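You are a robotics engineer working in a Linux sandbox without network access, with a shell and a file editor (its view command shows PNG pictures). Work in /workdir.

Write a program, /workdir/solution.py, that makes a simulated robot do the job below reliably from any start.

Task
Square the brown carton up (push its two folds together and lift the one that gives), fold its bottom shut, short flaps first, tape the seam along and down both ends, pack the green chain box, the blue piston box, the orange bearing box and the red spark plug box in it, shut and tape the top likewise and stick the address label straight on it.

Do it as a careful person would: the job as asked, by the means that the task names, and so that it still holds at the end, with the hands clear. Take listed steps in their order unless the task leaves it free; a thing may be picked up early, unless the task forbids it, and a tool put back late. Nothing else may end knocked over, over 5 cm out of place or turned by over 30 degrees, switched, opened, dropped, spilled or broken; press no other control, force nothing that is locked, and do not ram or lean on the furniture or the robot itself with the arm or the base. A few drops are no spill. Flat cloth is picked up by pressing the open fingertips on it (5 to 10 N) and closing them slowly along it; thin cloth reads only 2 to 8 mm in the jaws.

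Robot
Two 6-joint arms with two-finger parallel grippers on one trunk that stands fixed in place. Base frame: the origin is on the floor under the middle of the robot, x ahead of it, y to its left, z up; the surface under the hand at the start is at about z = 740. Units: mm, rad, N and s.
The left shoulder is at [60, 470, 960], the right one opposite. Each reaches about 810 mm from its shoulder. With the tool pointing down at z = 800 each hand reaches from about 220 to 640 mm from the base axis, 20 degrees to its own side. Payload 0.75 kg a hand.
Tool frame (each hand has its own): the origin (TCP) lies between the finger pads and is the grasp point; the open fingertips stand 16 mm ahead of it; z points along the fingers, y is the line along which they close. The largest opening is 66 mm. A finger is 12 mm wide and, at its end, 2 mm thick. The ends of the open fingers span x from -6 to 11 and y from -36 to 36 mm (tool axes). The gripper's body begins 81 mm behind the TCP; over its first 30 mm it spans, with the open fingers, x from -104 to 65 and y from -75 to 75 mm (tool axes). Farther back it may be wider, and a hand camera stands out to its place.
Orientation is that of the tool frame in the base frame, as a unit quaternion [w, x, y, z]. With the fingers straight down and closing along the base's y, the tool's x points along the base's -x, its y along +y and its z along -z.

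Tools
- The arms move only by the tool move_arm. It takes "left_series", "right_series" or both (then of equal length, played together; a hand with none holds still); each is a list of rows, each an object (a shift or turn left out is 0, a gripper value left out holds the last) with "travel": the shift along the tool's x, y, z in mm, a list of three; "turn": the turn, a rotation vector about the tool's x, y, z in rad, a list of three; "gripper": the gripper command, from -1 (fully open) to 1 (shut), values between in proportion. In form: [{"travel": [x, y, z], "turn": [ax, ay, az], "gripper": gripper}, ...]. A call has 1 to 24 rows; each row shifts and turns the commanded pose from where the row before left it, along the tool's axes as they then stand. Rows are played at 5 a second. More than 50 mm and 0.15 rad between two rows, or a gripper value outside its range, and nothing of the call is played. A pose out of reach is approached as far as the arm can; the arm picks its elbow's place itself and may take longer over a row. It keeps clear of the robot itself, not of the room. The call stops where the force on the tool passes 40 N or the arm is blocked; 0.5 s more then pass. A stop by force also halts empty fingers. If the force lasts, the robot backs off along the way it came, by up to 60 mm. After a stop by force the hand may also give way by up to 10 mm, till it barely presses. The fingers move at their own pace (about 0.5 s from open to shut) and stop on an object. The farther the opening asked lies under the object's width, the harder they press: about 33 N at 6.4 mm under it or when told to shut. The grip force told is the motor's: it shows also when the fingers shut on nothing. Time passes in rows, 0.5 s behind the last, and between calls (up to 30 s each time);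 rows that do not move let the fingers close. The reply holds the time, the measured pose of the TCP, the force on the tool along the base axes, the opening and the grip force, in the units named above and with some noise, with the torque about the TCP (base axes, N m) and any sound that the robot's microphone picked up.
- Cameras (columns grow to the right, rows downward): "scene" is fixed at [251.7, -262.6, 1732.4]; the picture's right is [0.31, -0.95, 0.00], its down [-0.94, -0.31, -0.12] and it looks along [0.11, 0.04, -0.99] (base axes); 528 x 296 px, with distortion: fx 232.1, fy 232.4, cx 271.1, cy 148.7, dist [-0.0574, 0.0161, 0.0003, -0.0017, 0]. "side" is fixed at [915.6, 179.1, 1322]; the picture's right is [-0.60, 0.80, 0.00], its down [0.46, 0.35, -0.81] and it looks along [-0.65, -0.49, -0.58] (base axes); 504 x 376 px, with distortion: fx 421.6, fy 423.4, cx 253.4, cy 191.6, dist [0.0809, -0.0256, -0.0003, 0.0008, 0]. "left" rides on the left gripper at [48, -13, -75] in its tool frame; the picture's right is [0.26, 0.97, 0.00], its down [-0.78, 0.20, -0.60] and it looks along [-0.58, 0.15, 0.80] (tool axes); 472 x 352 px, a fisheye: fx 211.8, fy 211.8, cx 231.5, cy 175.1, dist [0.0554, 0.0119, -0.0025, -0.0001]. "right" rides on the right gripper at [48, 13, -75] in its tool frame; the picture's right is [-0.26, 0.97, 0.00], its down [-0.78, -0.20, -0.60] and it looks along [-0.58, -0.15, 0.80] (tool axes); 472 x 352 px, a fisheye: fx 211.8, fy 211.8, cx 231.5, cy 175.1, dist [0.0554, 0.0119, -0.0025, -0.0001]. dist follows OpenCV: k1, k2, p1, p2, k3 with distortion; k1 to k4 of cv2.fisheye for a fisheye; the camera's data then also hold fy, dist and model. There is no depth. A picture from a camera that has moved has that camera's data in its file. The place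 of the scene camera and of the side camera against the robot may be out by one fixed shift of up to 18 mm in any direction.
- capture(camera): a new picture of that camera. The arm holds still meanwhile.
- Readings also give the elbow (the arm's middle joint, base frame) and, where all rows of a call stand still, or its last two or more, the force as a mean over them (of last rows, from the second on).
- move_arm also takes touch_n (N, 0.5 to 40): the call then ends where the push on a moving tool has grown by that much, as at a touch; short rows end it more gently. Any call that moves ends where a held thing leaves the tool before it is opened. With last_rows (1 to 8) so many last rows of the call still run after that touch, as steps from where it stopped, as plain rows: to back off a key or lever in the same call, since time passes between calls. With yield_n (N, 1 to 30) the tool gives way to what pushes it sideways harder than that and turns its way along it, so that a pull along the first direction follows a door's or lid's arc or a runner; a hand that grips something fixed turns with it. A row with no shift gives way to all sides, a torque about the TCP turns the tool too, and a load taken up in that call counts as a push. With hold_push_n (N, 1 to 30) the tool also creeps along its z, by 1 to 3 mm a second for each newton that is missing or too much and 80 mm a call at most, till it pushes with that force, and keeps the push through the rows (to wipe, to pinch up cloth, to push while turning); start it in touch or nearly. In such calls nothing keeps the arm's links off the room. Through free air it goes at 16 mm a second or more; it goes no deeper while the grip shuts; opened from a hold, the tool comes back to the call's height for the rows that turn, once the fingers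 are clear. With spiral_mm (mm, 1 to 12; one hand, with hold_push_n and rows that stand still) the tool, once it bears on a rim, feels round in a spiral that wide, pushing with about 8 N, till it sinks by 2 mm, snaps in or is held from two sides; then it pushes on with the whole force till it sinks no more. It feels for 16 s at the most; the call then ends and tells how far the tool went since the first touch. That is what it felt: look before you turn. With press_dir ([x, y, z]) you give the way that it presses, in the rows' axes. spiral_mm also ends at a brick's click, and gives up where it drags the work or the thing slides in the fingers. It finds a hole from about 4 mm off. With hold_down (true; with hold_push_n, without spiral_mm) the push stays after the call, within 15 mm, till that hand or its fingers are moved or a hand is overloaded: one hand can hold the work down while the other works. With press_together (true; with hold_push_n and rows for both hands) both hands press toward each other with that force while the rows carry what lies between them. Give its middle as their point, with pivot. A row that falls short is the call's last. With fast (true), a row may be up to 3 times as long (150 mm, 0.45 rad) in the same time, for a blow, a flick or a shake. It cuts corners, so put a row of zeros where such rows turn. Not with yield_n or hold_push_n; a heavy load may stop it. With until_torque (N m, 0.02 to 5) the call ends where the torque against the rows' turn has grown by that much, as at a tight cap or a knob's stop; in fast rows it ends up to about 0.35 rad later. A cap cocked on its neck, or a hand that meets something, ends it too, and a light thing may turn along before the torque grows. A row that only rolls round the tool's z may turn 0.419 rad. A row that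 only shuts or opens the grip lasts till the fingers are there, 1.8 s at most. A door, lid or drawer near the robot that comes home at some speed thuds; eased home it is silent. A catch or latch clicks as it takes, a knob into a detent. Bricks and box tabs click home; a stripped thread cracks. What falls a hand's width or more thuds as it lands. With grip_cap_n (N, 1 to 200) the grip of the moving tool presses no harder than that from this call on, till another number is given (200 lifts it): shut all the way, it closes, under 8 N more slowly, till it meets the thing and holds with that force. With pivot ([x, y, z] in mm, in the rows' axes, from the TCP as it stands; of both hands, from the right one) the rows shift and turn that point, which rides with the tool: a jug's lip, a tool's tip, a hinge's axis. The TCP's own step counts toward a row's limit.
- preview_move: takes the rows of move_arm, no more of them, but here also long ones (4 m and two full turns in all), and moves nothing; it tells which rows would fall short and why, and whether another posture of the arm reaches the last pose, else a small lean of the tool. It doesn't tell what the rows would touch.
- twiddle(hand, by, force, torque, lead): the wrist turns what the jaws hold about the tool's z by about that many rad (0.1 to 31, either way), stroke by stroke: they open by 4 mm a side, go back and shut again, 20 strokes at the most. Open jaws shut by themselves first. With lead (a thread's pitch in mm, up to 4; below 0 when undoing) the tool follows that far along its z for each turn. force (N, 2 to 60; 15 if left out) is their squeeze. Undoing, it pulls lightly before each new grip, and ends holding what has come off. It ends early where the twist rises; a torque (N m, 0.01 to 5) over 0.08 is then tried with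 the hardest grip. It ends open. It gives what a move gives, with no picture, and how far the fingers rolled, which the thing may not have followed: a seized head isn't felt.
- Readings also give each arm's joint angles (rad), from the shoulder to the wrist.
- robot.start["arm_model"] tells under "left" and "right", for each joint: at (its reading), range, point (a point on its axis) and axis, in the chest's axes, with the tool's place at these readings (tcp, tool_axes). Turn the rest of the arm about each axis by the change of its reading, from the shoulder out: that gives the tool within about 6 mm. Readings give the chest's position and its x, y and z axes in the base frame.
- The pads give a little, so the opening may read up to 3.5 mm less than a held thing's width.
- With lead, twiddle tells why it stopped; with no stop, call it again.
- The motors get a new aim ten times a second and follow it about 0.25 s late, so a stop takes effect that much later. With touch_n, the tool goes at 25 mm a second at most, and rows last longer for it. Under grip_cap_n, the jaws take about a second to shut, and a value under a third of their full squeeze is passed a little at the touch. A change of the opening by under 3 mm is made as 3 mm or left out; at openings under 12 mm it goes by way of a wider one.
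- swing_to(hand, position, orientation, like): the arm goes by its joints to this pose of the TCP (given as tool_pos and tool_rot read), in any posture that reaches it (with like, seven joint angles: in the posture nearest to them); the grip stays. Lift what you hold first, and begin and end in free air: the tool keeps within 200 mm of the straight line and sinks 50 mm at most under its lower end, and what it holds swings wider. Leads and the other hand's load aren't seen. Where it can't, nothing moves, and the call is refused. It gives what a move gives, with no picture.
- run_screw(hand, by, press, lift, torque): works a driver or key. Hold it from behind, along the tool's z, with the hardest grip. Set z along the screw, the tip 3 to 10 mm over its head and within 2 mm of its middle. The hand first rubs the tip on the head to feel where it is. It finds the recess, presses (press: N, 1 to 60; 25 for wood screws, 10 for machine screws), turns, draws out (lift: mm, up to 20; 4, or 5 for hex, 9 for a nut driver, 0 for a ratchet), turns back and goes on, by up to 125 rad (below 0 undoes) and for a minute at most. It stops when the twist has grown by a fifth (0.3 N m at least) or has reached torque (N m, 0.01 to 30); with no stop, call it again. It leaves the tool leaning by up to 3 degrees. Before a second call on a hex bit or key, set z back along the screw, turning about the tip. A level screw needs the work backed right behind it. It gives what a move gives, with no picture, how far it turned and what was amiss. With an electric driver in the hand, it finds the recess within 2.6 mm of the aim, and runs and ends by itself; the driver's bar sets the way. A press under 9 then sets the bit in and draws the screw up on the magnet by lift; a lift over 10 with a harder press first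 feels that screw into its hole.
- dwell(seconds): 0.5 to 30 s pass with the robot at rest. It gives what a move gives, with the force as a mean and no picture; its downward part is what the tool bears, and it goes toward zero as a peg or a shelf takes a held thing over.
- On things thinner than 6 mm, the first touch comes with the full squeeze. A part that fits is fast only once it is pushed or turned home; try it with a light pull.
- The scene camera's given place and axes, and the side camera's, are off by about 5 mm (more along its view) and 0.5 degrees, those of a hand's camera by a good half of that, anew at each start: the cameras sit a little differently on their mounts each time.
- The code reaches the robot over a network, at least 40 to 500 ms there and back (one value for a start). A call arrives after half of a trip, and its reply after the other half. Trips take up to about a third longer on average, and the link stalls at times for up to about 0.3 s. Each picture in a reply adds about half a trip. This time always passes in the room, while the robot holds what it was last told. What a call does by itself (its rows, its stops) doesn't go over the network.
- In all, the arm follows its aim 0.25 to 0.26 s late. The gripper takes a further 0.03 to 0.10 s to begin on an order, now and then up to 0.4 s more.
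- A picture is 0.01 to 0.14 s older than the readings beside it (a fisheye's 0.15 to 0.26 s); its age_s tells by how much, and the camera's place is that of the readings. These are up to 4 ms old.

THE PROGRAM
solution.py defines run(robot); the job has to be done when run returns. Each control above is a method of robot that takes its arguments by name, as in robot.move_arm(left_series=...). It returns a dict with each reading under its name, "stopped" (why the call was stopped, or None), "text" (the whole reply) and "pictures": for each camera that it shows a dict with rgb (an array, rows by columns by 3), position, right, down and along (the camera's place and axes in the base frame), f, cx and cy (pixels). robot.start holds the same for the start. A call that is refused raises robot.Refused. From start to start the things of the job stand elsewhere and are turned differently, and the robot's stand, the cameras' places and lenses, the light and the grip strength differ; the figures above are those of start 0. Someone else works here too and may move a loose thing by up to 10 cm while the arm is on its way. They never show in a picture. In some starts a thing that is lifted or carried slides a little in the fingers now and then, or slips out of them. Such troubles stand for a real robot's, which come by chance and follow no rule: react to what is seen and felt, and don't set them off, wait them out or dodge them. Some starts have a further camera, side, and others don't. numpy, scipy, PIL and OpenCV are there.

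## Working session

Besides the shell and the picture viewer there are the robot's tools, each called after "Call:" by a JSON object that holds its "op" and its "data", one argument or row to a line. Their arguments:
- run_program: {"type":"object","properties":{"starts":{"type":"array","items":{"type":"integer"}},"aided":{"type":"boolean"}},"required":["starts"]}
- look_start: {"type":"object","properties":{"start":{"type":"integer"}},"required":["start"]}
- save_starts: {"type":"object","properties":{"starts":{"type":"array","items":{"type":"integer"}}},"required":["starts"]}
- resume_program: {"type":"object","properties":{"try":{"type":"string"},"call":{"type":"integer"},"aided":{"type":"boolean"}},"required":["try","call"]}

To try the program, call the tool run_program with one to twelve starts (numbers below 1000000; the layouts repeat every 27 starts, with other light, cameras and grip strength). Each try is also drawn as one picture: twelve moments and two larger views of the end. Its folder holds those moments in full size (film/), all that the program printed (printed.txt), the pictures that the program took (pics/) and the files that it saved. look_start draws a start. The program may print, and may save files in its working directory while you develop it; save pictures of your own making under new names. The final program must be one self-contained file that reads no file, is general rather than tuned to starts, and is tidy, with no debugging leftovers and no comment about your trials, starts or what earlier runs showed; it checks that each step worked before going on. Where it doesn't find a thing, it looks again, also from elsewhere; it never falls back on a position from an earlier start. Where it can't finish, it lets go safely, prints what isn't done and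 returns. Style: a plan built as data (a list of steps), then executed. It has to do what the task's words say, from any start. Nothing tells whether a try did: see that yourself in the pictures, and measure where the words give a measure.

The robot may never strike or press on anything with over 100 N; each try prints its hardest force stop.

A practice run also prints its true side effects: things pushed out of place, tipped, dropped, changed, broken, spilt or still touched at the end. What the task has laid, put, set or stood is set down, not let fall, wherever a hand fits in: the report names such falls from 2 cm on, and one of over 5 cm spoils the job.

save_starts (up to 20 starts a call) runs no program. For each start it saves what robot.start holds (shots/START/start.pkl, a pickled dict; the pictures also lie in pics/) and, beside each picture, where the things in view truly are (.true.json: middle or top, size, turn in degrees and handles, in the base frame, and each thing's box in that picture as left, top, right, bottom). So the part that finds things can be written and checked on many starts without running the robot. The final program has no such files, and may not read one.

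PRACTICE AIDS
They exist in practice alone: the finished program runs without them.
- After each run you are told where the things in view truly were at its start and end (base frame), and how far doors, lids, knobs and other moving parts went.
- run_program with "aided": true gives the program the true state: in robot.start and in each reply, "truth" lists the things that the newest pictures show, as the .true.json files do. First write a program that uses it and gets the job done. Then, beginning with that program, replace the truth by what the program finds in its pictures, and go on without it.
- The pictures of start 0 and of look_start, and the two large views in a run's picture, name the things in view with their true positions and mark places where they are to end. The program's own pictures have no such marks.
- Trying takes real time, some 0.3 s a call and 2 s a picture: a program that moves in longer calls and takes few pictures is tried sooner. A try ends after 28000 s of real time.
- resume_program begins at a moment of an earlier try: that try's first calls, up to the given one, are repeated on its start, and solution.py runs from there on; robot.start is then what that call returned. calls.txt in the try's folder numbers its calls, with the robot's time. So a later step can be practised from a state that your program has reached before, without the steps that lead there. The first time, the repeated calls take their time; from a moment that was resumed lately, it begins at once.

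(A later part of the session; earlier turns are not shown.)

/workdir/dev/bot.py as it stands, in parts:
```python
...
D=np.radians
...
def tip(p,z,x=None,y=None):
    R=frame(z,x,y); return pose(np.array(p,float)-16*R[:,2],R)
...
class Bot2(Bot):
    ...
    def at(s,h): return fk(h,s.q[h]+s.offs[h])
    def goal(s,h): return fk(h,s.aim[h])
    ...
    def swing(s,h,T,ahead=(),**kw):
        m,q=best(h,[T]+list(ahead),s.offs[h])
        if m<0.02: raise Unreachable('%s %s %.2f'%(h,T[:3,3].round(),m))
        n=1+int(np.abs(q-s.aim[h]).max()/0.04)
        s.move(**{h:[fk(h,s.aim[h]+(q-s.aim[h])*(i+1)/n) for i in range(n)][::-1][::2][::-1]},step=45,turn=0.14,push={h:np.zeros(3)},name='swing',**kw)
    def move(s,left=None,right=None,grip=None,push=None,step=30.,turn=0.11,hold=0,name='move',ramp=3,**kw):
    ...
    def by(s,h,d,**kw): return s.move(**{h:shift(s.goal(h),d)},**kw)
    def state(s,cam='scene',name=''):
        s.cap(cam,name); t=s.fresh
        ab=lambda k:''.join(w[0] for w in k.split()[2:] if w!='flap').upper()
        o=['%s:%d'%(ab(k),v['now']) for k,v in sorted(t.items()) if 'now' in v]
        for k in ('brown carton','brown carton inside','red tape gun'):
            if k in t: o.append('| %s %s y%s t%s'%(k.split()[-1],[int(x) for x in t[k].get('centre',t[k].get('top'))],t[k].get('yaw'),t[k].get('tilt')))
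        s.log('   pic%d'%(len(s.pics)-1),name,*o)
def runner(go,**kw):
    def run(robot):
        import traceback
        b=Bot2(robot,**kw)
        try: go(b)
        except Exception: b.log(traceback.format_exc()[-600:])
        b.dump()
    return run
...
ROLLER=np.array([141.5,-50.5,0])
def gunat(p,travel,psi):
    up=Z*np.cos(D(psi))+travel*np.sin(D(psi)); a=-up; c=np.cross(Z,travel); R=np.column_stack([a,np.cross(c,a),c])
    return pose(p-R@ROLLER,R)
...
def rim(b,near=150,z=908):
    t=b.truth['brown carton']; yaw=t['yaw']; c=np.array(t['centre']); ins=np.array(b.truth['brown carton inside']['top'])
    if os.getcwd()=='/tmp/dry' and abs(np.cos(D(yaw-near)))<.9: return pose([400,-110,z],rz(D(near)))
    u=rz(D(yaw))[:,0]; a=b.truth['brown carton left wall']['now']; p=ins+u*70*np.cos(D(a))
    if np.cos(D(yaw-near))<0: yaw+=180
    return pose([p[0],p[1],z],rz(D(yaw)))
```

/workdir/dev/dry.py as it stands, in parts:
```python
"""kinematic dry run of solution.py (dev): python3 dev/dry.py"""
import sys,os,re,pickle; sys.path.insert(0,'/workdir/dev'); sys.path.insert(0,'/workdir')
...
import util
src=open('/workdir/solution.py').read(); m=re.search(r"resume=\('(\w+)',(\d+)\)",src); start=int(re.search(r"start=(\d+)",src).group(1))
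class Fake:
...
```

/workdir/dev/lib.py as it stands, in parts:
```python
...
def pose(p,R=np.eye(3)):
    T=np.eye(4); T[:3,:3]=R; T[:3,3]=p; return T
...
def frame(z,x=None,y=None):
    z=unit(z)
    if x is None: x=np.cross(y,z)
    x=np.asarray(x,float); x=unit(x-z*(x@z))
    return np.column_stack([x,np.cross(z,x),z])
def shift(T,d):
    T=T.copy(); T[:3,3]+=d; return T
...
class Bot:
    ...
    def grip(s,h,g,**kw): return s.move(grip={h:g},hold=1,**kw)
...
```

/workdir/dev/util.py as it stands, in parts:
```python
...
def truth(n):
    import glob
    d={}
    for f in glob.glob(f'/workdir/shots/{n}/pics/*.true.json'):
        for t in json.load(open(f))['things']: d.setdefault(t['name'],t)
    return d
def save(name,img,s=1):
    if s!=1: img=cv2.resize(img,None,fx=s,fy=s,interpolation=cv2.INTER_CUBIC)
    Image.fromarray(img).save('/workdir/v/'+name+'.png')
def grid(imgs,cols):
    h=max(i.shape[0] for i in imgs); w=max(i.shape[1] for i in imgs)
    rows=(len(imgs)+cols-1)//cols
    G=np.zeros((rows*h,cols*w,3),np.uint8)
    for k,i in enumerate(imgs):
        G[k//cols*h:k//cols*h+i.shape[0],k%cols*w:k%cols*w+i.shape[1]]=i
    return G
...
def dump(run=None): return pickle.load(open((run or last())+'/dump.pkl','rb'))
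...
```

```bash
cd /workdir; dev/s 40 "cols=3,cam=['side'],s=1"
```

```text
/workdir/runs/035_start19
   pic0  BB:0 BW:95 FB:0 FT:0 LB:-1 LW:84 RB:0 RT:-1 RW:84 | carton [348, -175, 861] y-30.0 t90 | inside [385, -113, 906] y-30.0 tNone
[ 390.92 -116.42  908.  ]
#76 134s/63 swing R tip [ 374 -144 1013] e[-1  0  1] F[8 8 2] w0.0
#77 137s/68 swing L tip [ 407  -87 1013] e[0 2 1] F[-10  14  -4] w0.0
#78 139s/72 move L tip [408 -86 967] e[ 0 -1  4] F[ 1 -2  6] w0.0 R tip [ 372 -149  961] e[-1 -1 -1] F[2 1 4] w0.0
   pic1  BB:0 BT:1 BW:95 FB:0 FT:0 LB:-1 LW:84 RB:0 RW:84 | carton [348, -175, 861] y-30.0 t90 | inside [385, -113, 906] y-30.0 tNone
#80 143s/79 move L tip [434 -34 953] e[-6 -4 -4] F[-15   8  -1] w0.0 R tip [ 340 -202  956] e[-1  1 -1] F[ 9 11  0] w0.0
   pic2  BB:-42 BT:0 BW:93 FB:-36 FT:1 LB:-1 LW:86 RB:0 RW:86 | carton [348, -180, 861] y-31.0 t90 | inside [385, -118, 906] y-31.0 tNone
#82 146s/86 move L tip [449 -12 920] e[-3 -2 -4] F[ 1 -5  7] w0.0 R tip [ 329 -222  923] e[ 0  0 -1] F[1 5 9] w0.0
   pic3  BB:-83 BT:0 BW:93 FB:-81 FT:1 LB:-1 LW:86 RB:0 RW:86 | carton [347, -180, 861] y-31.0 t90 | inside [384, -119, 906] y-31.0 tNone
   pic4  BB:-84 BT:0 BW:93 FB:-81 FT:1 LB:-1 LW:86 RB:0 RW:86 | carton [347, -180, 861] y-31.0 t90 | inside [384, -119, 906] y-31.0 tNone
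#85 151s/97 move L tip [ 415  -71 1012] e[-2  0  0] F[ 3 -2 -4] w0.0 R tip [ 366 -160 1012] e[1 1 0] F[-4 -5 -2] w0.0
   pic5  BB:-44 BT:0 BW:93 FB:-43 FT:0 LB:-1 LW:86 RB:0 RW:86 | carton [348, -179, 861] y-31.0 t90 | inside [385, -118, 906] y-31.0 tNone
#87 154s/102 move L tip [ 420   29 1033] e[3 1 1] F[ 10 -10   1] w0.0
#88 159s/109 swing R tip [ 504 -190 1009] e[0 0 1] F[-14  -8  -5] w59.7
#89 165s/117 swing L tip [ 349  -13 1008] e[ 0 -1  2] F[-1  2  1] w59.7
#90 171s/124 swing L tip [ 295  -39 1004] e[1 0 2] F[-4 12 -4] w59.7
#91 174s/128 swing L tip [ 274  -50 1010] e[2 0 2] F[-3 13 -3] w59.7
#92 176s/133 move L tip [292 -65 966] e[-2 -1  0] F[-6 16 -3] w59.7 R tip [ 485 -179  967] e[ 2 -3  1] F[-14 -10  -4] w59.7
#93 179s/138 move L tip [327 -92 946] e[-8 -4 -1] F[-10  18  -2] w59.7 R tip [ 444 -155  945] e[ 2 -3 -2] F[16  7  4] w60.0
   pic6  BB:-44 BW:94 FB:-43 LB:47 LT:0 LW:85 RB:52 RT:-1 RW:85 | carton [346, -184, 861] y-28.0 t90 | inside [379, -121, 906] y-28.0 tNone
#95 182s/145 move L tip [341 -97 897] e[-4 -3 -4] F[-4  8  3] w60.0 R tip [ 432 -150  898] e[ 0 -4 -3] F[1 2 7] w59.7
   pic7  BB:-44 BW:92 FB:-43 LB:105 LT:0 LW:87 RB:105 RT:-1 RW:87 | carton [347, -185, 861] y-28.0 t90 | inside [381, -122, 906] y-28.0 tNone
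#97 185s/152 move L tip [328 -86 866] e[-2 -1 -7] F[ 3  0 -1] w59.7 R tip [ 447 -161  867] e[ 1 -6 -5] F[-5 -1  4] w59.7
   pic8  BB:-44 BW:92 FB:-43 LB:145 LT:0 LW:87 RB:148 RT:-1 RW:87 | carton [346, -184, 861] y-29.0 t90 | inside [380, -121, 906] y-29.0 tNone
   pic9  BB:-44 BW:92 FB:-43 LB:145 LT:0 LW:87 RB:148 RT:-1 RW:87 | carton [346, -184, 861] y-29.0 t90 | inside [380, -121, 906] y-29.0 tNone
#100 191s/165 move L tip [ 336  -89 1013] e[ 1 -1  2] F[ 0  2 -6] w59.7 R tip [ 442 -153 1012] e[ 0 -1  0] F[-8 -8 -6] w59.7
   pic10  BB:-44 BW:92 FB:-43 LB:81 LT:0 LW:87 RB:83 RT:-1 RW:87 | carton [348, -184, 861] y-28.0 t90 | inside [382, -121, 906] y-28.0 tNone
   pic11  BB:-44 BW:92 FB:-43 LB:81 LT:0 LW:87 RB:83 RT:-1 RW:87 | carton [348, -184, 861] y-28.0 t90 | inside [382, -121, 906] y-28.0 tNone
00:48:06
```

View /workdir/v/a.png

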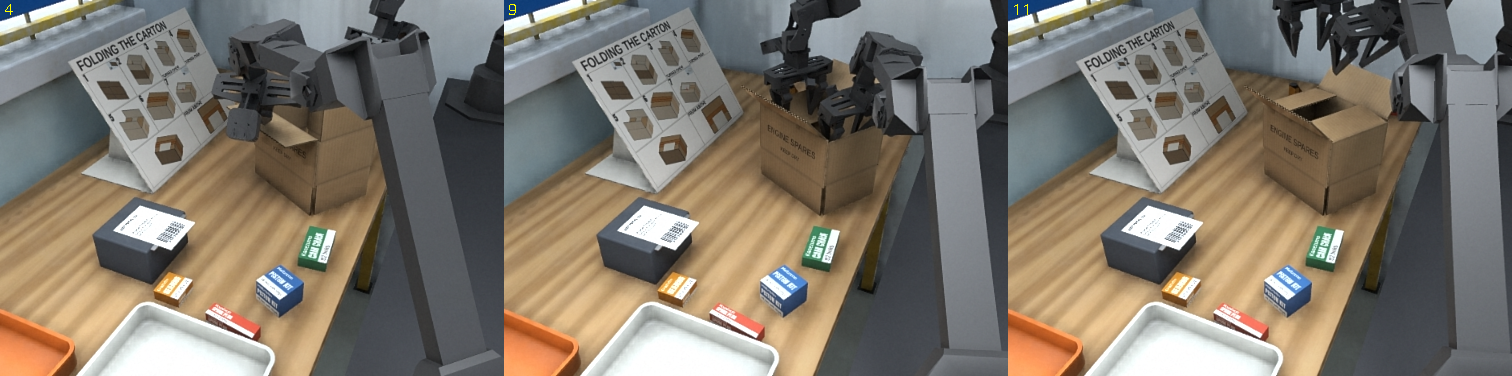

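```bash
cd /workdir; python3 - <<'E'
s=open('solution.py').read()
i=s.index("def go(b)")
open('dev/bot.py','a').write("g=lambda w:1-2*w/66\n"+s[s.index("def stroke"):i])
s="import sys; sys.path.insert(0,'/workdir/dev')\nfrom bot import *\n"+'''def go(b):
    b.state(); K=rim(b); b.log(K[:3,3])
    ks=[(-45,110,5,42,30),(-62,85,5,40,30),(-62,70,0,40,30),(-30,56,10,40,30),(0,56,8,40,30),(25,56,8,40,30),(50,56,6,40,30),(70,56,4,40,30),(90,54,3,40,30)]
    b.move(left=shift(b.goal('left'),Y*100+Z*30),right=shift(b.goal('right'),-Y*60-X*40+Z*30))
    stroke(b,K,'w',ks,swing=True); stroke(b,K,'w',ks[1:3]); b.state(); stroke(b,K,'w',ks[3:5],3); b.state(); stroke(b,K,'w',ks[5:7],6); b.state(); stroke(b,K,'w',ks[7:],9); b.state(); b.state('side')
run=runner(go,start=19,resume=('035_start19',102))
'''
open('solution.py','w').write(s)
E
python3 dev/dry.py 5
```

```text
   pic3  BB:-44 BT:0 BW:92 FB:-43 FT:0 LB:81 LT:0 LW:87 RB:83 RT:-1 RW:87 | carton [348, -184, 861] y-28.0 t90 | inside [382, -121, 906] y-28.0 tNone | gun [439, -456, 769] y10.0 t0
#115 30s/0 move L tip [ 389 -105  903] e[ -5   1 -12] F[0 0 0] w0.0 R tip [ 371 -140  906] e[-5 -1 -9] F[0 0 0] w0.0 
   pic4  BB:-44 BT:0 BW:92 FB:-43 FT:0 LB:81 LT:0 LW:87 RB:83 RT:-1 RW:87 | carton [348, -184, 861] y-28.0 t90 | inside [382, -121, 906] y-28.0 tNone | gun [439, -456, 769] y10.0 t0
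   pic5  BB:-44 BT:0 BW:92 FB:-43 FT:0 LB:81 LT:0 LW:87 RB:83 RT:-1 RW:87 | carton [348, -184, 861] y-28.0 t90 | inside [382, -121, 906] y-28.0 tNone | gun [439, -456, 769] y10.0 t0
```

Call:
{"op": "resume_program", "data": {
  "try": "035_start19",
  "call": 102,
  "aided": true
}}

```text
start 19: the program ran to its end; ended at 227 s after 15 calls; force stops 0; side effects: carton back bottom is still touched; carton front bottom is still touched; picture: runs/036_start19/film.png
truly, at the start (base frame, mm): brown carton middle [405.0, -80.0, 742.0], turned -90.0 degrees; green chain box middle [299.0, 87.0, 751.0], turned -84.0 degrees; brown carton inside top [360.0, -80.0, 813.0], turned -90.0 degrees; blue piston box middle [319.0, 219.0, 761.0], turned 156.0 degrees; orange bearing box middle [482.0, 279.0, 750.0], turned -90.0 degrees; red spark plug box middle [361.0, 304.0, 752.0], turned 171.0 degrees; address label middle [550.0, 220.0, 815.0], turned -90.0 degrees; brown carton left bottom flap middle [323.0, -50.0, 748.0], turned to 0.0 degrees (shut 90.0, open 0.0); brown carton front bottom flap middle [319.0, -80.0, 742.0], turned to 0.0 degrees (shut 90.0, open 0.0); brown carton left wall middle [405.0, -50.0, 748.0], turned to 2.0 degrees (shut 90.0, open 0.0); brown carton back bottom flap middle [319.0, -220.0, 751.0], turned to 0.0 degrees (shut 90.0, open 0.0); brown carton left top flap middle [487.0, -50.0, 748.0], turned to 0.0 degrees (shut 90.0, open 0.0); brown carton back wall middle [405.0, -220.0, 751.0], turned to 178.0 degrees (shut 90.0, open 0.0); brown carton front top flap middle [491.0, -80.0, 742.0], turned to 0.0 degrees (shut 90.0, open 0.0); brown carton back top flap middle [491.0, -220.0, 751.0], turned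 to 0.0 degrees (shut 90.0, open 0.0); label feeder middle [576.0, 220.0, 777.0], turned -90.0 degrees
truly, at the end (base frame, mm): brown carton middle [346.0, -174.0, 861.0], turned -39.0 degrees; green chain box middle [299.0, 87.0, 751.0], turned -84.0 degrees; brown carton inside top [391.0, -118.0, 906.0], turned -39.0 degrees; blue piston box middle [319.0, 219.0, 761.0], turned 156.0 degrees; orange bearing box middle [482.0, 279.0, 750.0], turned -90.0 degrees; red spark plug box middle [361.0, 304.0, 752.0], turned 171.0 degrees; address label middle [550.0, 220.0, 815.0], turned -90.0 degrees; brown carton front bottom flap middle [368.0, -146.0, 912.0], turned to 90.3 degrees (shut 90.0, open 0.0); brown carton back bottom flap middle [415.0, -91.0, 912.0], turned to 90.3 degrees (shut 90.0, open 0.0); brown carton left bottom flap middle [340.0, -76.0, 908.0], turned to 90.0 degrees (shut 90.0, open 0.0); brown carton right bottom flap middle [442.0, -160.0, 908.0], turned to 90.0 degrees (shut 90.0, open 0.0); brown carton back wall middle [437.0, -63.0, 861.0], turned to 90.3 degrees (shut 90.0, open 0.0); brown carton left wall middle [313.0, -53.0, 861.0], turned to 89.7 degrees (shut 90.0, open 0.0); brown carton right wall middle [470.0, -183.0, 861.0], turned to 89.7 degrees (shut 90.0, open 0.0); brown carton front top flap middle [348.0, -171.0, 775.0], turned to 5.0 degrees (shut 90.0, open 0.0); brown carton back top flap middle [438.0, -62.0, 775.0], turned to -1.1 degrees (shut 90.0, open 0.0)
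truly, parts that move: brown carton left bottom flap turns from 90 (shut) to 0 (open) degrees: 0 at the start, -1.4 to 145.8 on the way, 90 at the end; brown carton front bottom flap turns from 90 (shut) to 0 (open) degrees: 0 at the start, -81.9 to 90.3 on the way, 90.3 at the end; brown carton left wall turns from 90 (shut) to 0 (open) degrees: 2 at the start, 2 to 89.8 on the way, 89.7 at the end; brown carton back bottom flap turns from 90 (shut) to 0 (open) degrees: 0 at the start, -84 to 90.3 on the way, 90.3 at the end; brown carton left top flap turns from 90 (shut) to 0 (open) degrees: 0 at the start, -0.5 to 0 on the way, -0.5 at the end; brown carton back wall turns from 90 (shut) to 0 (open) degrees: 178 at the start, 90.2 to 178 on the way, 90.3 at the end; brown carton front top flap turns from 90 (shut) to 0 (open) degrees: 0 at the start, -2.2 to 5.1 on the way, 5 at the end; brown carton back top flap turns from 90 (shut) to 0 (open) degrees: 0 at the start, -1.2 to 3.1 on the way, -1.1 at the end
```

```bash
cd /workdir; dev/s 40 "cols=3,cam=['side'],s=1"
```

```text
/workdir/runs/036_start19
   pic0  BB:-44 BW:92 FB:-43 LB:81 LT:0 LW:87 RB:83 RT:-1 RW:87 | carton [348, -184, 861] y-28.0 t90 | inside [382, -121, 906] y-28.0 tNone
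[ 384.91 -122.55  908.  ]
#104 195s/101 move L tip [ 336   11 1042] e[ 1 -1  0] F[  6 -13   3] w59.7 R tip [ 403 -213 1040] e[ 1  0 -1] F[9 9 4] w59.7
#105 199s/107 swing R tip [ 312 -257  988] e[-1  1  2] F[6 4 3] w0.0
#106 204s/114 swing L tip [ 369    3 1005] e[-1  0  0] F[-3  3  1] w0.0
#107 210s/122 swing L tip [426   4 988] e[ 2 -1 -1] F[-3  3  1] w0.0
#108 214s/126 swing L tip [457  13 984] e[ 0  0 -2] F[ 2 -2  3] w0.0
#109 216s/129 move L tip [448  -7 945] e[ 1 -3  0] F[-10  10  -2] w0.0 R tip [ 322 -240  945] e[0 0 0] F[-5 -6 -1] w0.0
   pic1  BB:-44 BT:1 BW:92 FB:-43 FT:0 LB:81 LW:87 RB:83 RW:87 | carton [348, -184, 861] y-28.0 t90 | inside [382, -121, 906] y-28.0 tNone
#111 219s/137 move L tip [420 -56 971] e[-2 -5  3] F[-4 10  0] w0.0 R tip [ 348 -193  969] e[1 1 1] F[-7 -8 -4] w0.0
   pic2  BB:15 BT:0 BW:91 FB:-12 FT:0 LB:81 LW:88 RB:83 RW:88 | carton [353, -180, 870] y-29.0 t93 | inside [389, -115, 910] y-29.0 tNone
#113 222s/143 move L tip [435 -74 965] e[34 20 12] F[-5 24  9] w0.0 R tip [ 374 -157  960] e[ 5 -5  7] F[-12 -17  12] w0.0
   pic3  BB:33 BT:0 BW:90 FB:31 FT:0 LB:84 LW:89 RB:84 RW:89 | carton [357, -167, 861] y-42.0 t90 | inside [405, -114, 906] y-42.0 tNone
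#115 226s/151 move L tip [ 395 -108  915] e[ 1 -1  0] F[ 2  0 14] w0.0 R tip [ 379 -141  915] e[ 3 -2  0] F[ 2 -2 16] w0.0
   pic4  BB:90 BT:-1 BW:90 FB:90 FT:5 LB:90 LW:89 RB:90 RW:89 | carton [346, -174, 861] y-39.0 t90 | inside [391, -118, 906] y-39.0 tNone
   pic5  BB:90 BT:-1 BW:90 FB:90 FT:5 LB:90 LW:89 RB:90 RW:89 | carton [346, -174, 861] y-39.0 t90 | inside [391, -118, 906] y-39.0 tNone
00:52:21
```

View /workdir/v/a.png

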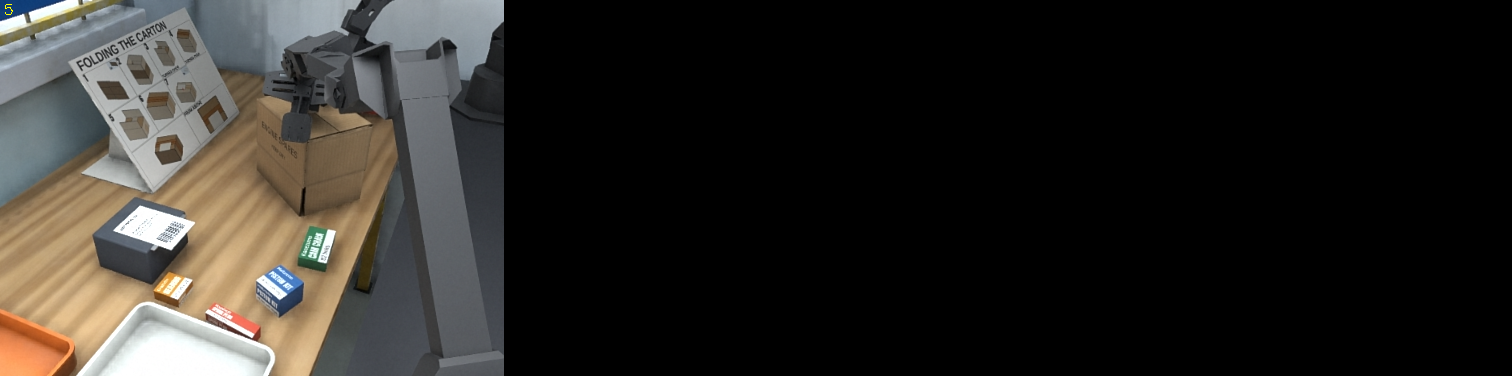

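```bash
cd /workdir; cat > solution.py <<'E'
import sys; sys.path.insert(0,'/workdir/dev')
from bot import *
G=pose([439,-456,769],rz(D(10)))
hold=pose([-52,-18,0],frame(-Z,x=X))
def go(b):
    K=rim(b); t=K[:3,0]; w=K[:3,1]
    b.move(left=shift(b.goal('left'),Z*70-w*50),right=shift(b.goal('right'),Z*70+w*50),push={h:0*Z for h in SIDE},step=15,hold=1); b.state(); K=rim(b); t=K[:3,0]
    T=G@hold
    b.swing('right',shift(T,Z*150),[T],grip={'right':-1})
    Hd=lambda h:K@tip([70,0,h],[-np.sin(D(42)),0,-np.cos(D(42))],x=[-1,0,0])
    b.swing('left',Hd(90),[Hd(0)],grip={'left':g(50)}); b.move(left=Hd(50),step=15); b.move(left=Hd(8),step=8,push={'left':-Z*18},ramp=5,hold=1); b.state(); b.state('side')
    b.move(right=T,step=15,hold=1); b.grip('right',1)
    b.by('right',Z*280,step=15,hold=3); b.cap('right'); b.cap('side'); b.cap('scene'); t=b.truth['red tape gun']; b.log(t)
    H=inv(pose(t['centre'],rz(D(t['yaw']))@ry(D(t['tilt']))))@b.at('right'); b.log(H.round(2)); b.mem['H']=H
    b.mem['loadright']=(3.5,(inv(H)@[20,-5,0,1])[:3],(inv(H)@np.r_[ROLLER,1])[:3])
    K=rim(b); t=K[:3,0]
    T=lambda s,h,psi:gunat(K[:3,3]+t*s+Z*h,t,psi)@H
    b.swing('right',T(-150,10,10),[T(-114,-45,0),T(40,18,10)]); b.state('side')
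run=runner(go,start=19,resume=('036_start19',117))
E
python3 dev/dry.py 8
```

```text
    b.swing('right',T(-150,10,10),[T(-114,-45,0),T(40,18,10)]); b.state('side')
    ~~~~~~~^^^^^^^^^^^^^^^^^^^^^^^^^^^^^^^^^^^^^^^^^^^^^^^^^^^
  File "/workdir/dev/bot.py", line 67, in swing
    if m<0.02: raise Unreachable('%s %s %.2f'%(h,T[:3,3].round(),m))
               ^^^^^^^^^^^^^^^^^^^^^^^^^^^^^^^^^^^^^^^^^^^^^^^^^^^^^
bot.Unreachable: right [ 314. -437. 1114.] -1.00
```

```bash
cd /workdir; sed -i "s/b.log(H.round(2)); b.mem\['H'\]=H/b.log(H.round(2))\n    if t['tilt']<5: H=pose([-60.5,-19.7,0],ry(D(-54))@frame(-Z,x=X))\n    b.mem['H']=H/" solution.py; cat >> solution.py <<'E'
E
python3 - <<'E'
s=open('/workdir/solution.py').read()
s=s.replace("b.state('side')\nrun=","""b.state('side')
    b.move(right=[T(-135,-45,0),T(-116,-45,0)],step=12); b.move(push={'right':t*5},hold=3); b.state('side'); b.cap('left')
    b.move(right=[T(-114,-6,0)],step=8,hold=1); b.state('side')
    for a in (30,60,90): b.move(right=T(-102-12*np.cos(D(a)),6+12*np.sin(D(a)),a/9),push={'right':6*(t*np.cos(D(a))-Z*np.sin(D(a)))},hold=1,ramp=1)
    b.move(right=T(-40,18,10),step=8,hold=1); b.state('side'); b.state()
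    b.move(right=T(30,18,10),step=8,hold=1); b.state('side'); b.state(); b.cap('left'); b.log(list(b.fresh))
run=""")
open('/workdir/solution.py','w').write(s)
E
python3 dev/dry.py 8
```

```text
#146 59s/0 move R tip [ 422 -137 1129] e[-4 -2 11] F[0 0 0] w0.0 
   pic10  BB:90 BT:-1 BW:90 FB:90 FT:5 LB:90 LT:0 LW:89 RB:90 RT:-1 RW:89 | carton [346, -174, 861] y-40.0 t90 | inside [391, -118, 906] y-40.0 tNone | gun [439, -456, 769] y10.0 t0
   pic11  BB:90 BT:-1 BW:90 FB:90 FT:5 LB:90 LT:0 LW:89 RB:90 RT:-1 RW:89 | carton [346, -174, 861] y-40.0 t90 | inside [391, -118, 906] y-40.0 tNone | gun [439, -456, 769] y10.0 t0
#149 62s/0 move R tip [ 372  -87 1126] e[0 2 8] F[0 0 0] w0.0 
   pic12  BB:90 BT:-1 BW:90 FB:90 FT:5 LB:90 LT:0 LW:89 RB:90 RT:-1 RW:89 | carton [346, -174, 861] y-40.0 t90 | inside [391, -118, 906] y-40.0 tNone | gun [439, -456, 769] y10.0 t0
   pic13  BB:90 BT:-1 BW:90 FB:90 FT:5 LB:90 LT:0 LW:89 RB:90 RT:-1 RW:89 | carton [346, -174, 861] y-40.0 t90 | inside [391, -118, 906] y-40.0 tNone | gun [439, -456, 769] y10.0 t0
['brown carton', 'green chain box', 'brown carton inside', 'blue piston box', 'orange bearing box', 'red spark plug box', 'address label', 'brown carton left bottom flap', 'brown carton front bottom f
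```

Call:
{"op": "resume_program", "data": {
  "try": "036_start19",
  "call": 117,
  "aided": true
}}

```text
start 19: the program ran to its end; ended at 300 s after 35 calls; force stops 0; side effects: carton back bottom is still touched; carton front bottom is still touched; tape gun is still touched; picture: runs/037_start19/film.png
truly, at the start (base frame, mm): brown carton middle [405.0, -80.0, 742.0], turned -90.0 degrees; green chain box middle [299.0, 87.0, 751.0], turned -84.0 degrees; brown carton inside top [360.0, -80.0, 813.0], turned -90.0 degrees; blue piston box middle [319.0, 219.0, 761.0], turned 156.0 degrees; orange bearing box middle [482.0, 279.0, 750.0], turned -90.0 degrees; red spark plug box middle [361.0, 304.0, 752.0], turned 171.0 degrees; address label middle [550.0, 220.0, 815.0], turned -90.0 degrees; brown carton left bottom flap middle [323.0, -50.0, 748.0], turned to 0.0 degrees (shut 90.0, open 0.0); brown carton front bottom flap middle [319.0, -80.0, 742.0], turned to 0.0 degrees (shut 90.0, open 0.0); brown carton left wall middle [405.0, -50.0, 748.0], turned to 2.0 degrees (shut 90.0, open 0.0); brown carton back bottom flap middle [319.0, -220.0, 751.0], turned to 0.0 degrees (shut 90.0, open 0.0); brown carton left top flap middle [487.0, -50.0, 748.0], turned to 0.0 degrees (shut 90.0, open 0.0); brown carton back wall middle [405.0, -220.0, 751.0], turned to 178.0 degrees (shut 90.0, open 0.0); brown carton front top flap middle [491.0, -80.0, 742.0], turned to 0.0 degrees (shut 90.0, open 0.0); brown carton back top flap middle [491.0, -220.0, 751.0], turned to 0.0 degrees (shut 90.0, open 0.0); label feeder middle [576.0, 220.0, 777.0], turned -90.0 degrees
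truly, at the end (base frame, mm): brown carton middle [345.0, -175.0, 861.0], turned -39.0 degrees; green chain box middle [299.0, 87.0, 751.0], turned -84.0 degrees; brown carton inside top [390.0, -119.0, 906.0], turned -39.0 degrees; blue piston box middle [319.0, 219.0, 761.0], turned 156.0 degrees; orange bearing box middle [482.0, 279.0, 750.0], turned -90.0 degrees; red spark plug box middle [361.0, 304.0, 752.0], turned 171.0 degrees; address label middle [550.0, 220.0, 815.0], turned -90.0 degrees; brown carton left bottom flap middle [339.0, -78.0, 908.0], turned to 90.0 degrees (shut 90.0, open 0.0); brown carton left wall middle [311.0, -55.0, 861.0], turned to 89.7 degrees (shut 90.0, open 0.0); brown carton front bottom flap middle [367.0, -147.0, 912.0], turned to 90.3 degrees (shut 90.0, open 0.0); brown carton back bottom flap middle [413.0, -92.0, 912.0], turned to 90.3 degrees (shut 90.0, open 0.0); red tape gun middle [385.0, -123.0, 1075.0], turned -40.0 degrees; brown carton back wall middle [436.0, -64.0, 861.0], turned to 90.3 degrees (shut 90.0, open 0.0); brown carton left top flap middle [311.0, -55.0, 779.0], turned to -0.5 degrees (shut 90.0, open 0.0); brown carton right bottom flap middle [442.0, -161.0, 908.0], turned to 90.0 degrees (shut 90.0, open 0.0); brown carton back top flap middle [436.0, -63.0, 775.0], turned to -1.8 degrees (shut 90.0, open 0.0)
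truly, parts that move: brown carton left bottom flap turns from 90 (shut) to 0 (open) degrees: 0 at the start, 0 to 90 on the way, 90 at the end; brown carton front bottom flap turns from 90 (shut) to 0 (open) degrees: 0 at the start, -43.2 to 90.3 on the way, 90.3 at the end; brown carton left wall turns from 90 (shut) to 0 (open) degrees: 2 at the start, 2 to 90.1 on the way, 89.7 at the end; brown carton back bottom flap turns from 90 (shut) to 0 (open) degrees: 0 at the start, -44.6 to 90.3 on the way, 90.3 at the end; brown carton left top flap turns from 90 (shut) to 0 (open) degrees: 0 at the start, -0.5 to 0 on the way, -0.5 at the end; brown carton back wall turns from 90 (shut) to 0 (open) degrees: 178 at the start, 89.9 to 178 on the way, 90.3 at the end; brown carton front top flap turns from 90 (shut) to 0 (open) degrees: 0 at the start, -2.2 to 5.1 on the way, 4.4 at the end; brown carton back top flap turns from 90 (shut) to 0 (open) degrees: 0 at the start, -1.8 to 3.1 on the way, -1.8 at the end
```

```bash
cd /workdir; dev/s 45 "cols=3,cam=['side','left'],s=1"
```

```text
/workdir/runs/037_start19
#118 229s/62 move L tip [427 -68 985] e[2 0 0] F[ 1 -2 -6] w0.0 R tip [ 345 -177  986] e[1 0 1] F[6 6 0] w0.0
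   pic0  BB:49 BT:1 BW:89 FB:48 FT:1 LB:86 LW:90 RB:86 RW:90 | carton [347, -171, 861] y-39.0 t90 | inside [393, -115, 906] y-39.0 tNone
#120 233s/68 swing R tip [ 387 -484  902] e[-4 -1 -1] F[1 0 4] w65.7
#121 239s/74 swing L tip [388 -67 974] e[-1 -1 -1] F[ 10 -15   2] w50.4
#122 245s/80 swing L tip [359 -69 983] e[ 1 -1 -2] F[  8 -16   1] w50.4
#123 248s/85 swing L tip [339 -71 996] e[ 1 -1 -2] F[  6 -16   1] w50.4
#124 250s/87 move L tip [340 -73 959] e[ 1 -2  1] F[1 0 4] w50.4
#125 252s/91 move L tip [337 -73 914] e[-2 -2 -2] F[-2  2 22] w49.2
   pic1  BB:90 BW:90 FB:90 FT:4 LB:90 LT:0 LW:89 RB:90 | carton [345, -174, 861] y-39.0 t90 | inside [390, -118, 906] y-39.0 tNone | gun [439, -456, 769] y10.0 t0
   pic2  BB:90 BW:90 FB:90 FT:4 LB:90 LT:0 LW:89 RB:90 | carton [345, -174, 861] y-39.0 t90 | inside [390, -118, 906] y-39.0 tNone | gun [439, -456, 769] y10.0 t0
#128 257s/103 move R tip [ 389 -485  751] e[-2 -2 -2] F[ 0 -1  2] w65.7
#129 259s/106 move R tip [ 388 -486  751] e[-3 -3 -2] F[-2 -1  3] w21.9
#130 264s/119 move R tip [ 388 -486 1031] e[-2 -3 -2] F[  1  -1 -10] w21.9
{'name': 'red tape gun', 'centre': [424.0, -460.0, 994.0], 'size': [307.0, 125.0, 58.0], 'yaw': 8.0, 'tilt': 57, 'foot_top_z': [849.0, 1139.0], 'handles': [[377.0, -484.0, 1073.0]]}
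[[ 5.500e-01  1.000e-02  8.400e-01 -6.536e+01]
 [ 2.000e-02 -1.000e+00 -0.000e+00 -2.031e+01]
 [ 8.400e-01  2.000e-02 -5.500e-01 -3.720e+00]
 [ 0.000e+00  0.000e+00  0.000e+00  1.000e+00]]
#134 272s/140 swing R tip [ 486 -345 1070] e[ 0  0 -1] F[-6 -3 -7] w21.9
#135 277s/151 swing R tip [ 510 -199 1113] e[-2  2  0] F[-11  -7 -11] w21.9
   pic6  BB:90 BW:90 FB:90 FT:4 LB:90 LT:0 LW:89 RB:90 | carton [345, -175, 861] y-39.0 t90 | inside [390, -119, 906] y-39.0 tNone | gun [515, -228, 1063] y-46.0 t89
#137 280s/160 move R tip [ 513 -207 1054] e[ 2 -5 -2] F[17  5  0] w21.9
#138 282s/165 move R tip [ 507 -198 1054] e[-4  3 -3] F[12  1 -3] w22.2
   pic7  BB:90 BW:90 FB:90 FT:4 LB:90 LT:0 LW:89 RB:90 | carton [345, -175, 861] y-39.0 t90 | inside [390, -119, 906] y-39.0 tNone | gun [509, -224, 1000] y-49.0 t89
#141 286s/177 move R tip [ 506 -197 1096] e[-4  3  1] F[-10 -10 -11] w22.2
   pic9  BB:90 BW:90 FB:90 FT:4 LB:90 LT:0 LW:89 RB:90 | carton [345, -175, 861] y-39.0 t90 | inside [390, -119, 906] y-39.0 tNone | gun [509, -222, 1041] y-35.0 t90
#143 288s/183 move R tip [ 496 -187 1108] e[-3  5 -6] F[  5  -2 -10] w22.2
#144 289s/187 move R tip [ 486 -181 1113] e[-1  2 -7] F[15  5  3] w22.2
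#145 290s/190 move R tip [ 476 -175 1113] e[ 2 -4 -9] F[15  7  1] w22.2
#146 293s/198 move R tip [ 427 -135 1125] e[ 0 -2  3] F[8 5 6] w22.8 heard: rip, rip
   pic10  BB:90 BW:90 FB:90 FT:4 LB:90 LT:0 LW:89 RB:90 | carton [345, -175, 861] y-39.0 t90 | inside [390, -119, 906] y-39.0 tNone | gun [438, -167, 1075] y-38.0 t90
   pic11  BB:90 BW:90 FB:90 FT:4 LB:90 LT:0 LW:89 RB:90 | carton [345, -175, 861] y-39.0 t90 | inside [390, -119, 906] y-39.0 tNone | gun [438, -167, 1075] y-38.0 t90
#149 298s/211 move R tip [ 374  -90 1126] e[ 2 -2  4] F[-4 -8 -3] w22.5 heard: rip, rip
   pic12  BB:90 BW:90 FB:90 FT:4 LB:90 LT:0 LW:89 RB:90 | carton [345, -175, 861] y-39.0 t90 | inside [390, -119, 906] y-39.0 tNone | gun [385, -123, 1075] y-40.0 t89
   pic13  BB:90 BW:90 FB:90 FT:4 LB:90 LT:0 LW:89 RB:90 | carton [345, -175, 861] y-39.0 t90 | inside [390, -119, 906] y-39.0 tNone | gun [385, -123, 1075] y-40.0 t89
['brown carton', 'green chain box', 'brown carton inside', 'blue piston box', 'orange bearing box', 'red spark plug box', 'address label', 'brown carton left bottom flap', 'brown carton left wall', 'brown carton front bo
00:57:58
```

View /workdir/v/a.png

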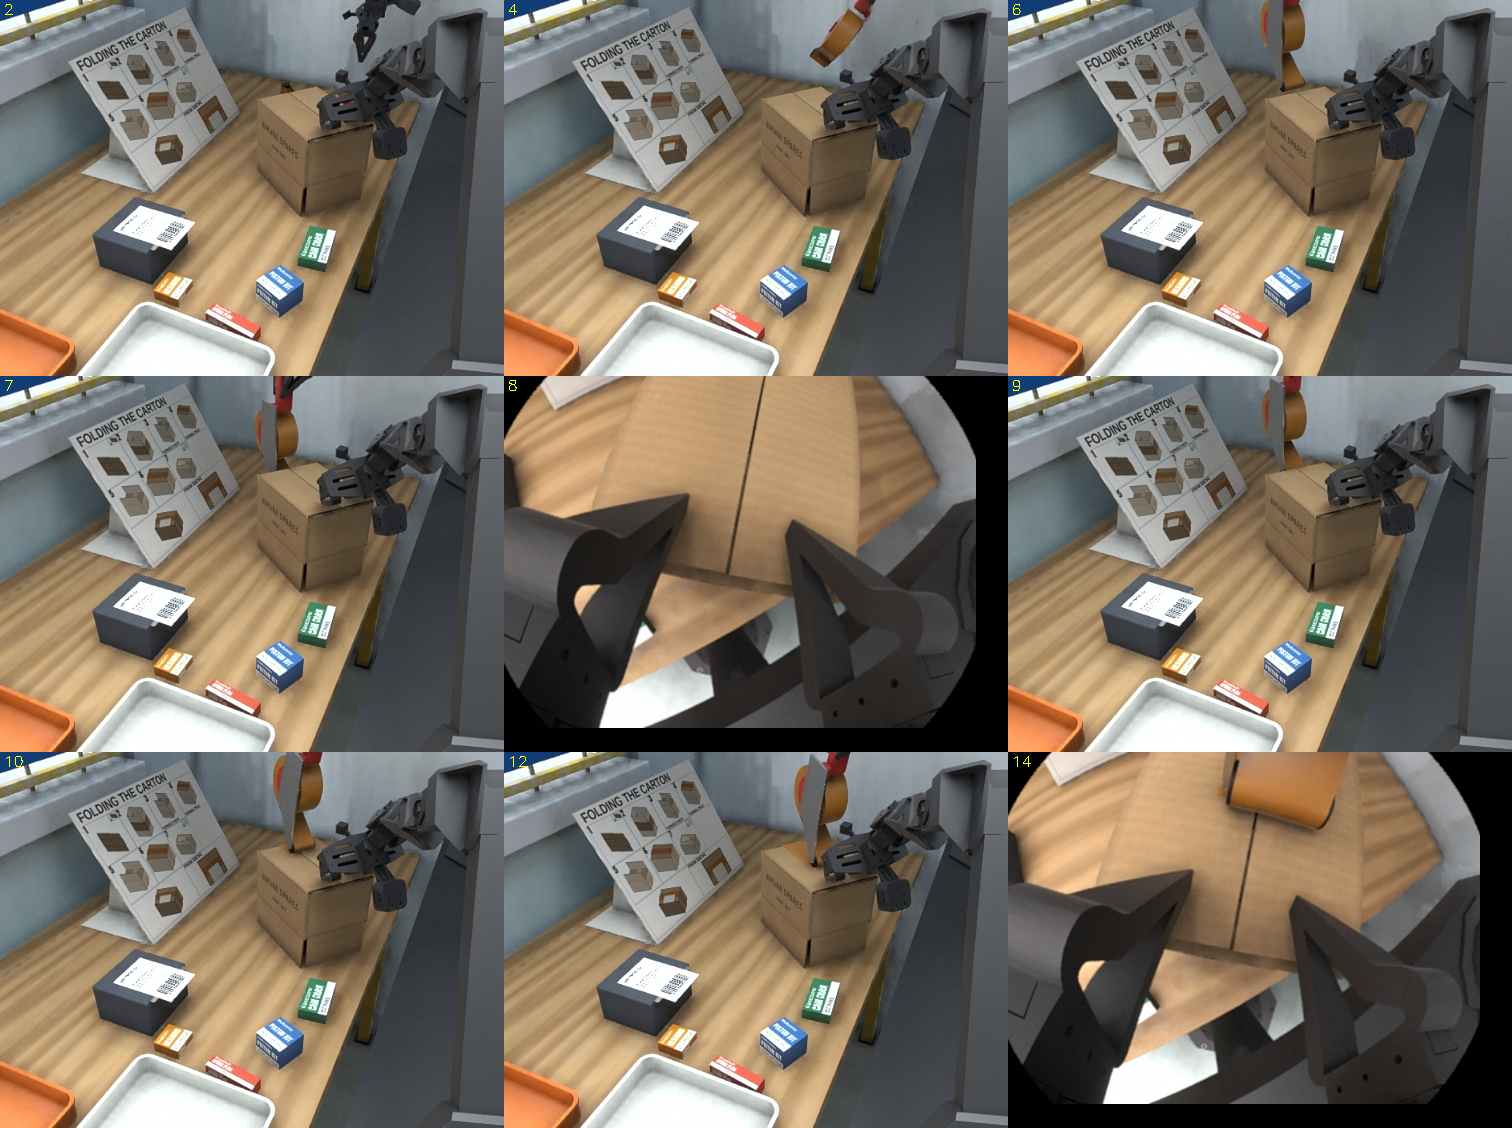

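```bash
cd /workdir/dev; python3 -c "
from util import *
P=dump()['pics']
def c(i,b,s): 
    return cv2.resize(P[i]['pic']['rgb'][b[1]:b[3],b[0]:b[2]],None,fx=s,fy=s,interpolation=cv2.INTER_CUBIC)
save('a',grid([c(10,(240,40,380,160),4),c(12,(240,40,380,160),4),c(13,(190,90,330,210),4)],3))
"; cat ../runs/037_start19/calls.txt | tail -22 | cut -c1-150
```

```text
131 264.6 s capture
132 265.3 s capture
133 265.9 s capture
134 272.0 s move_arm
135 276.9 s move_arm
136 277.3 s capture
137 280.1 s move_arm
138 282.0 s move_arm
139 282.4 s capture
140 283.1 s capture
141 285.6 s move_arm
142 286.1 s capture
143 287.7 s move_arm
144 289.1 s move_arm
145 290.4 s move_arm
146 293.2 s move_arm
147 293.7 s capture
148 294.5 s capture
149 297.8 s move_arm
150 298.2 s capture
151 298.9 s capture
152 299.6 s capture
```

View /workdir/v/a.png

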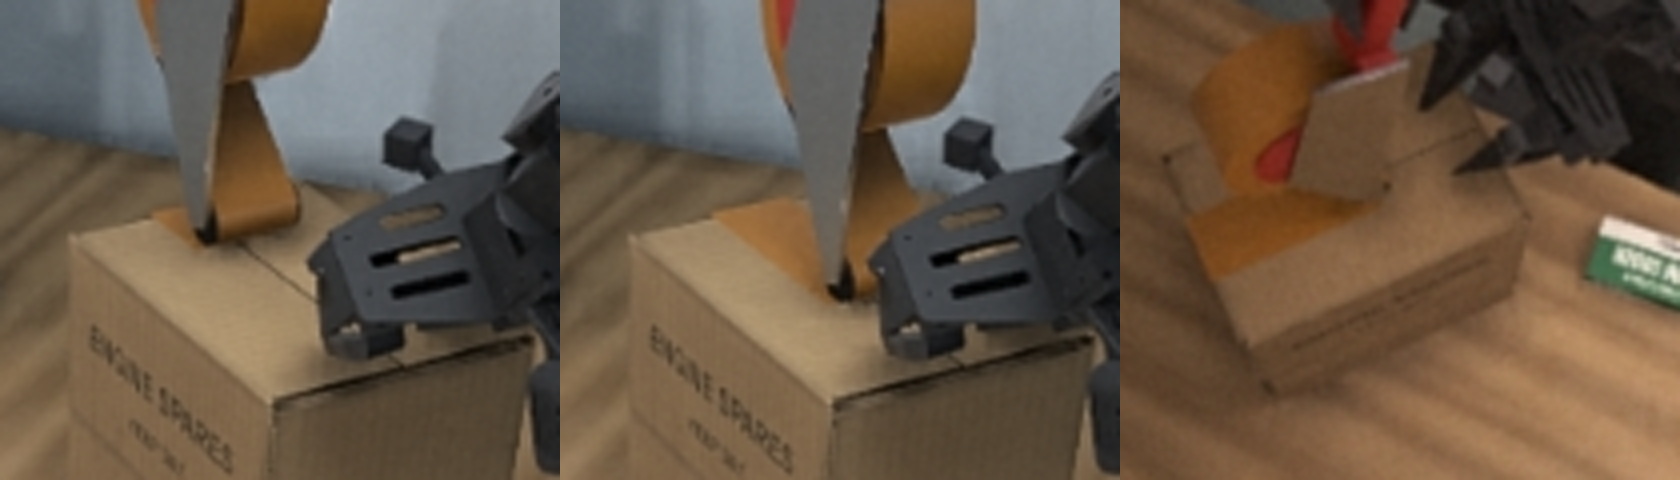

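```bash
cd /workdir; cat > solution.py <<'E'
import sys; sys.path.insert(0,'/workdir/dev')
from bot import *
def go(b):
    b.state(); K=rim(b); t=K[:3,0]; w=K[:3,1]; H=b.mem['H']
    T=lambda s,h,psi:gunat(K[:3,3]+t*s+Z*h-w*8,t,psi)@H
    b.move(left=shift(b.goal('left'),Z*25+t*15),push={'left':Z*0},step=10,hold=1); b.state()
    az=rz(D(85))[:,0]
    L=lambda d,h:tip(K[:3,3]-t*30-w*(50+d)+Z*h,-az*np.sin(D(50))-Z*np.cos(D(50)),x=-az)
    b.move(left=shift(b.goal('left'),-w*120+t*20),grip={'left':1})
    b.swing('left',L(50,50),[L(0,6)]); b.move(left=[L(0,30),L(0,6)],step=12); b.move(push={'left':-Z*15},hold=3); b.state('side')
    b.move(right=[T(60,18,30),T(100,18,50)],step=8,hold=1); b.state('side')
    for a in (30,60,90): b.move(right=T(102+12*np.sin(D(a)),6+12*np.cos(D(a)),50),push={'right':-7*(t*np.sin(D(a))+Z*np.cos(D(a)))},hold=1,ramp=1)
    b.state('side')
    b.move(right=T(114,-20,50),step=8,hold=1); b.move(right=T(114,-50,50),step=8,hold=1); b.state('side')
    for p in (38,26,15): b.move(right=T(102+max(12,25.4*np.cos(D(p))-12.5*np.sin(D(p))),-50,p),hold=2); b.state('side')
    b.move(right=T(150,-50,30),push={'right':Z*0},step=10,hold=1); b.state('side')
    b.move(right=T(170,0,30),step=10,hold=1); b.state('side')
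run=runner(go,start=19,resume=('037_start19',152))
E
python3 dev/dry.py 8
```

```text
   pic7  BB:90 BT:1 BW:90 FB:90 FT:4 LB:90 LT:0 LW:89 RB:90 RT:-1 RW:90 | carton [345, -175, 861] y-39.0 t90 | inside [390, -119, 906] y-39.0 tNone | gun [385, -123, 1075] y-40.0 t89
#177 43s/0 move R tip [ 317  -29 1075] e[ 25 -17  22] F[0 0 0] w0.0 
   pic8  BB:90 BT:1 BW:90 FB:90 FT:4 LB:90 LT:0 LW:89 RB:90 RT:-1 RW:90 | carton [345, -175, 861] y-39.0 t90 | inside [390, -119, 906] y-39.0 tNone | gun [385, -123, 1075] y-40.0 t89
#179 46s/0 move R tip [ 232   38 1060] e[ 0  2 19] F[0 0 0] w0.0 
   pic9  BB:90 BT:1 BW:90 FB:90 FT:4 LB:90 LT:0 LW:89 RB:90 RT:-1 RW:90 | carton [345, -175, 861] y-39.0 t90 | inside [390, -119, 906] y-39.0 tNone | gun [385, -123, 1075] y-40.0 t89
#181 49s/0 move R tip [ 215   49 1109] e[-1  0 18] F[0 0 0] w0.0 
   pic10  BB:90 BT:1 BW:90 FB:90 FT:4 LB:90 LT:0 LW:89 RB:90 RT:-1 RW:90 | carton [345, -175, 861] y-39.0 t90 | inside [390, -119, 906] y-39.0 tNone | gun [385, -123, 1075] y-40.0 t89
```

Call:
{"op": "resume_program", "data": {
  "try": "037_start19",
  "call": 152,
  "aided": true
}}

```text
start 19: the program ran to its end; ended at 356 s after 30 calls; force stops 0; side effects: carton back bottom is still touched; tape gun is still touched; picture: runs/038_start19/film.png
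truly, at the start (base frame, mm): brown carton middle [405.0, -80.0, 742.0], turned -90.0 degrees; green chain box middle [299.0, 87.0, 751.0], turned -84.0 degrees; brown carton inside top [360.0, -80.0, 813.0], turned -90.0 degrees; blue piston box middle [319.0, 219.0, 761.0], turned 156.0 degrees; orange bearing box middle [482.0, 279.0, 750.0], turned -90.0 degrees; red spark plug box middle [361.0, 304.0, 752.0], turned 171.0 degrees; address label middle [550.0, 220.0, 815.0], turned -90.0 degrees; brown carton left bottom flap middle [323.0, -50.0, 748.0], turned to 0.0 degrees (shut 90.0, open 0.0); brown carton front bottom flap middle [319.0, -80.0, 742.0], turned to 0.0 degrees (shut 90.0, open 0.0); brown carton left wall middle [405.0, -50.0, 748.0], turned to 2.0 degrees (shut 90.0, open 0.0); brown carton back bottom flap middle [319.0, -220.0, 751.0], turned to 0.0 degrees (shut 90.0, open 0.0); brown carton left top flap middle [487.0, -50.0, 748.0], turned to 0.0 degrees (shut 90.0, open 0.0); brown carton back wall middle [405.0, -220.0, 751.0], turned to 178.0 degrees (shut 90.0, open 0.0); brown carton front top flap middle [491.0, -80.0, 742.0], turned to 0.0 degrees (shut 90.0, open 0.0); brown carton back top flap middle [491.0, -220.0, 751.0], turned to 0.0 degrees (shut 90.0, open 0.0); label feeder middle [576.0, 220.0, 777.0], turned -90.0 degrees
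truly, at the end (base frame, mm): brown carton middle [346.0, -172.0, 861.0], turned -39.0 degrees; green chain box middle [299.0, 87.0, 751.0], turned -84.0 degrees; brown carton inside top [391.0, -116.0, 906.0], turned -39.0 degrees; blue piston box middle [319.0, 219.0, 761.0], turned 156.0 degrees; orange bearing box middle [482.0, 279.0, 750.0], turned -90.0 degrees; red spark plug box middle [361.0, 304.0, 752.0], turned 171.0 degrees; address label middle [550.0, 220.0, 815.0], turned -90.0 degrees; brown carton back bottom flap middle [415.0, -89.0, 912.0], turned to 90.3 degrees (shut 90.0, open 0.0); brown carton right bottom flap middle [443.0, -158.0, 908.0], turned to 90.0 degrees (shut 90.0, open 0.0); brown carton back wall middle [438.0, -61.0, 861.0], turned to 90.3 degrees (shut 90.0, open 0.0); brown carton front bottom flap middle [369.0, -144.0, 912.0], turned to 90.3 degrees (shut 90.0, open 0.0); red tape gun middle [216.0, -14.0, 1051.0], turned -66.0 degrees; brown carton left bottom flap middle [341.0, -74.0, 908.0], turned to 90.0 degrees (shut 90.0, open 0.0); brown carton left wall middle [313.0, -51.0, 861.0], turned to 89.7 degrees (shut 90.0, open 0.0); brown carton back top flap middle [437.0, -62.0, 775.0], turned to 1.9 degrees (shut 90.0, open 0.0); brown carton left top flap middle [313.0, -51.0, 779.0], turned to -0.4 degrees (shut 90.0, open 0.0)
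truly, parts that move: brown carton left bottom flap turns from 90 (shut) to 0 (open) degrees: 0 at the start, 0 to 90 on the way, 90 at the end; brown carton front bottom flap turns from 90 (shut) to 0 (open) degrees: 0 at the start, 0 to 90.3 on the way, 90.3 at the end; brown carton left wall turns from 90 (shut) to 0 (open) degrees: 2 at the start, 2 to 90.1 on the way, 89.7 at the end; brown carton back bottom flap turns from 90 (shut) to 0 (open) degrees: 0 at the start, 0 to 90.3 on the way, 90.3 at the end; brown carton left top flap turns from 90 (shut) to 0 (open) degrees: 0 at the start, -0.5 to 0 on the way, -0.4 at the end; brown carton back wall turns from 90 (shut) to 0 (open) degrees: 178 at the start, 89.9 to 178 on the way, 90.3 at the end; brown carton front top flap turns from 90 (shut) to 0 (open) degrees: 0 at the start, 0 to 0 on the way, 0 at the end; brown carton back top flap turns from 90 (shut) to 0 (open) degrees: 0 at the start, -2.8 to 1.9 on the way, 1.9 at the end
```

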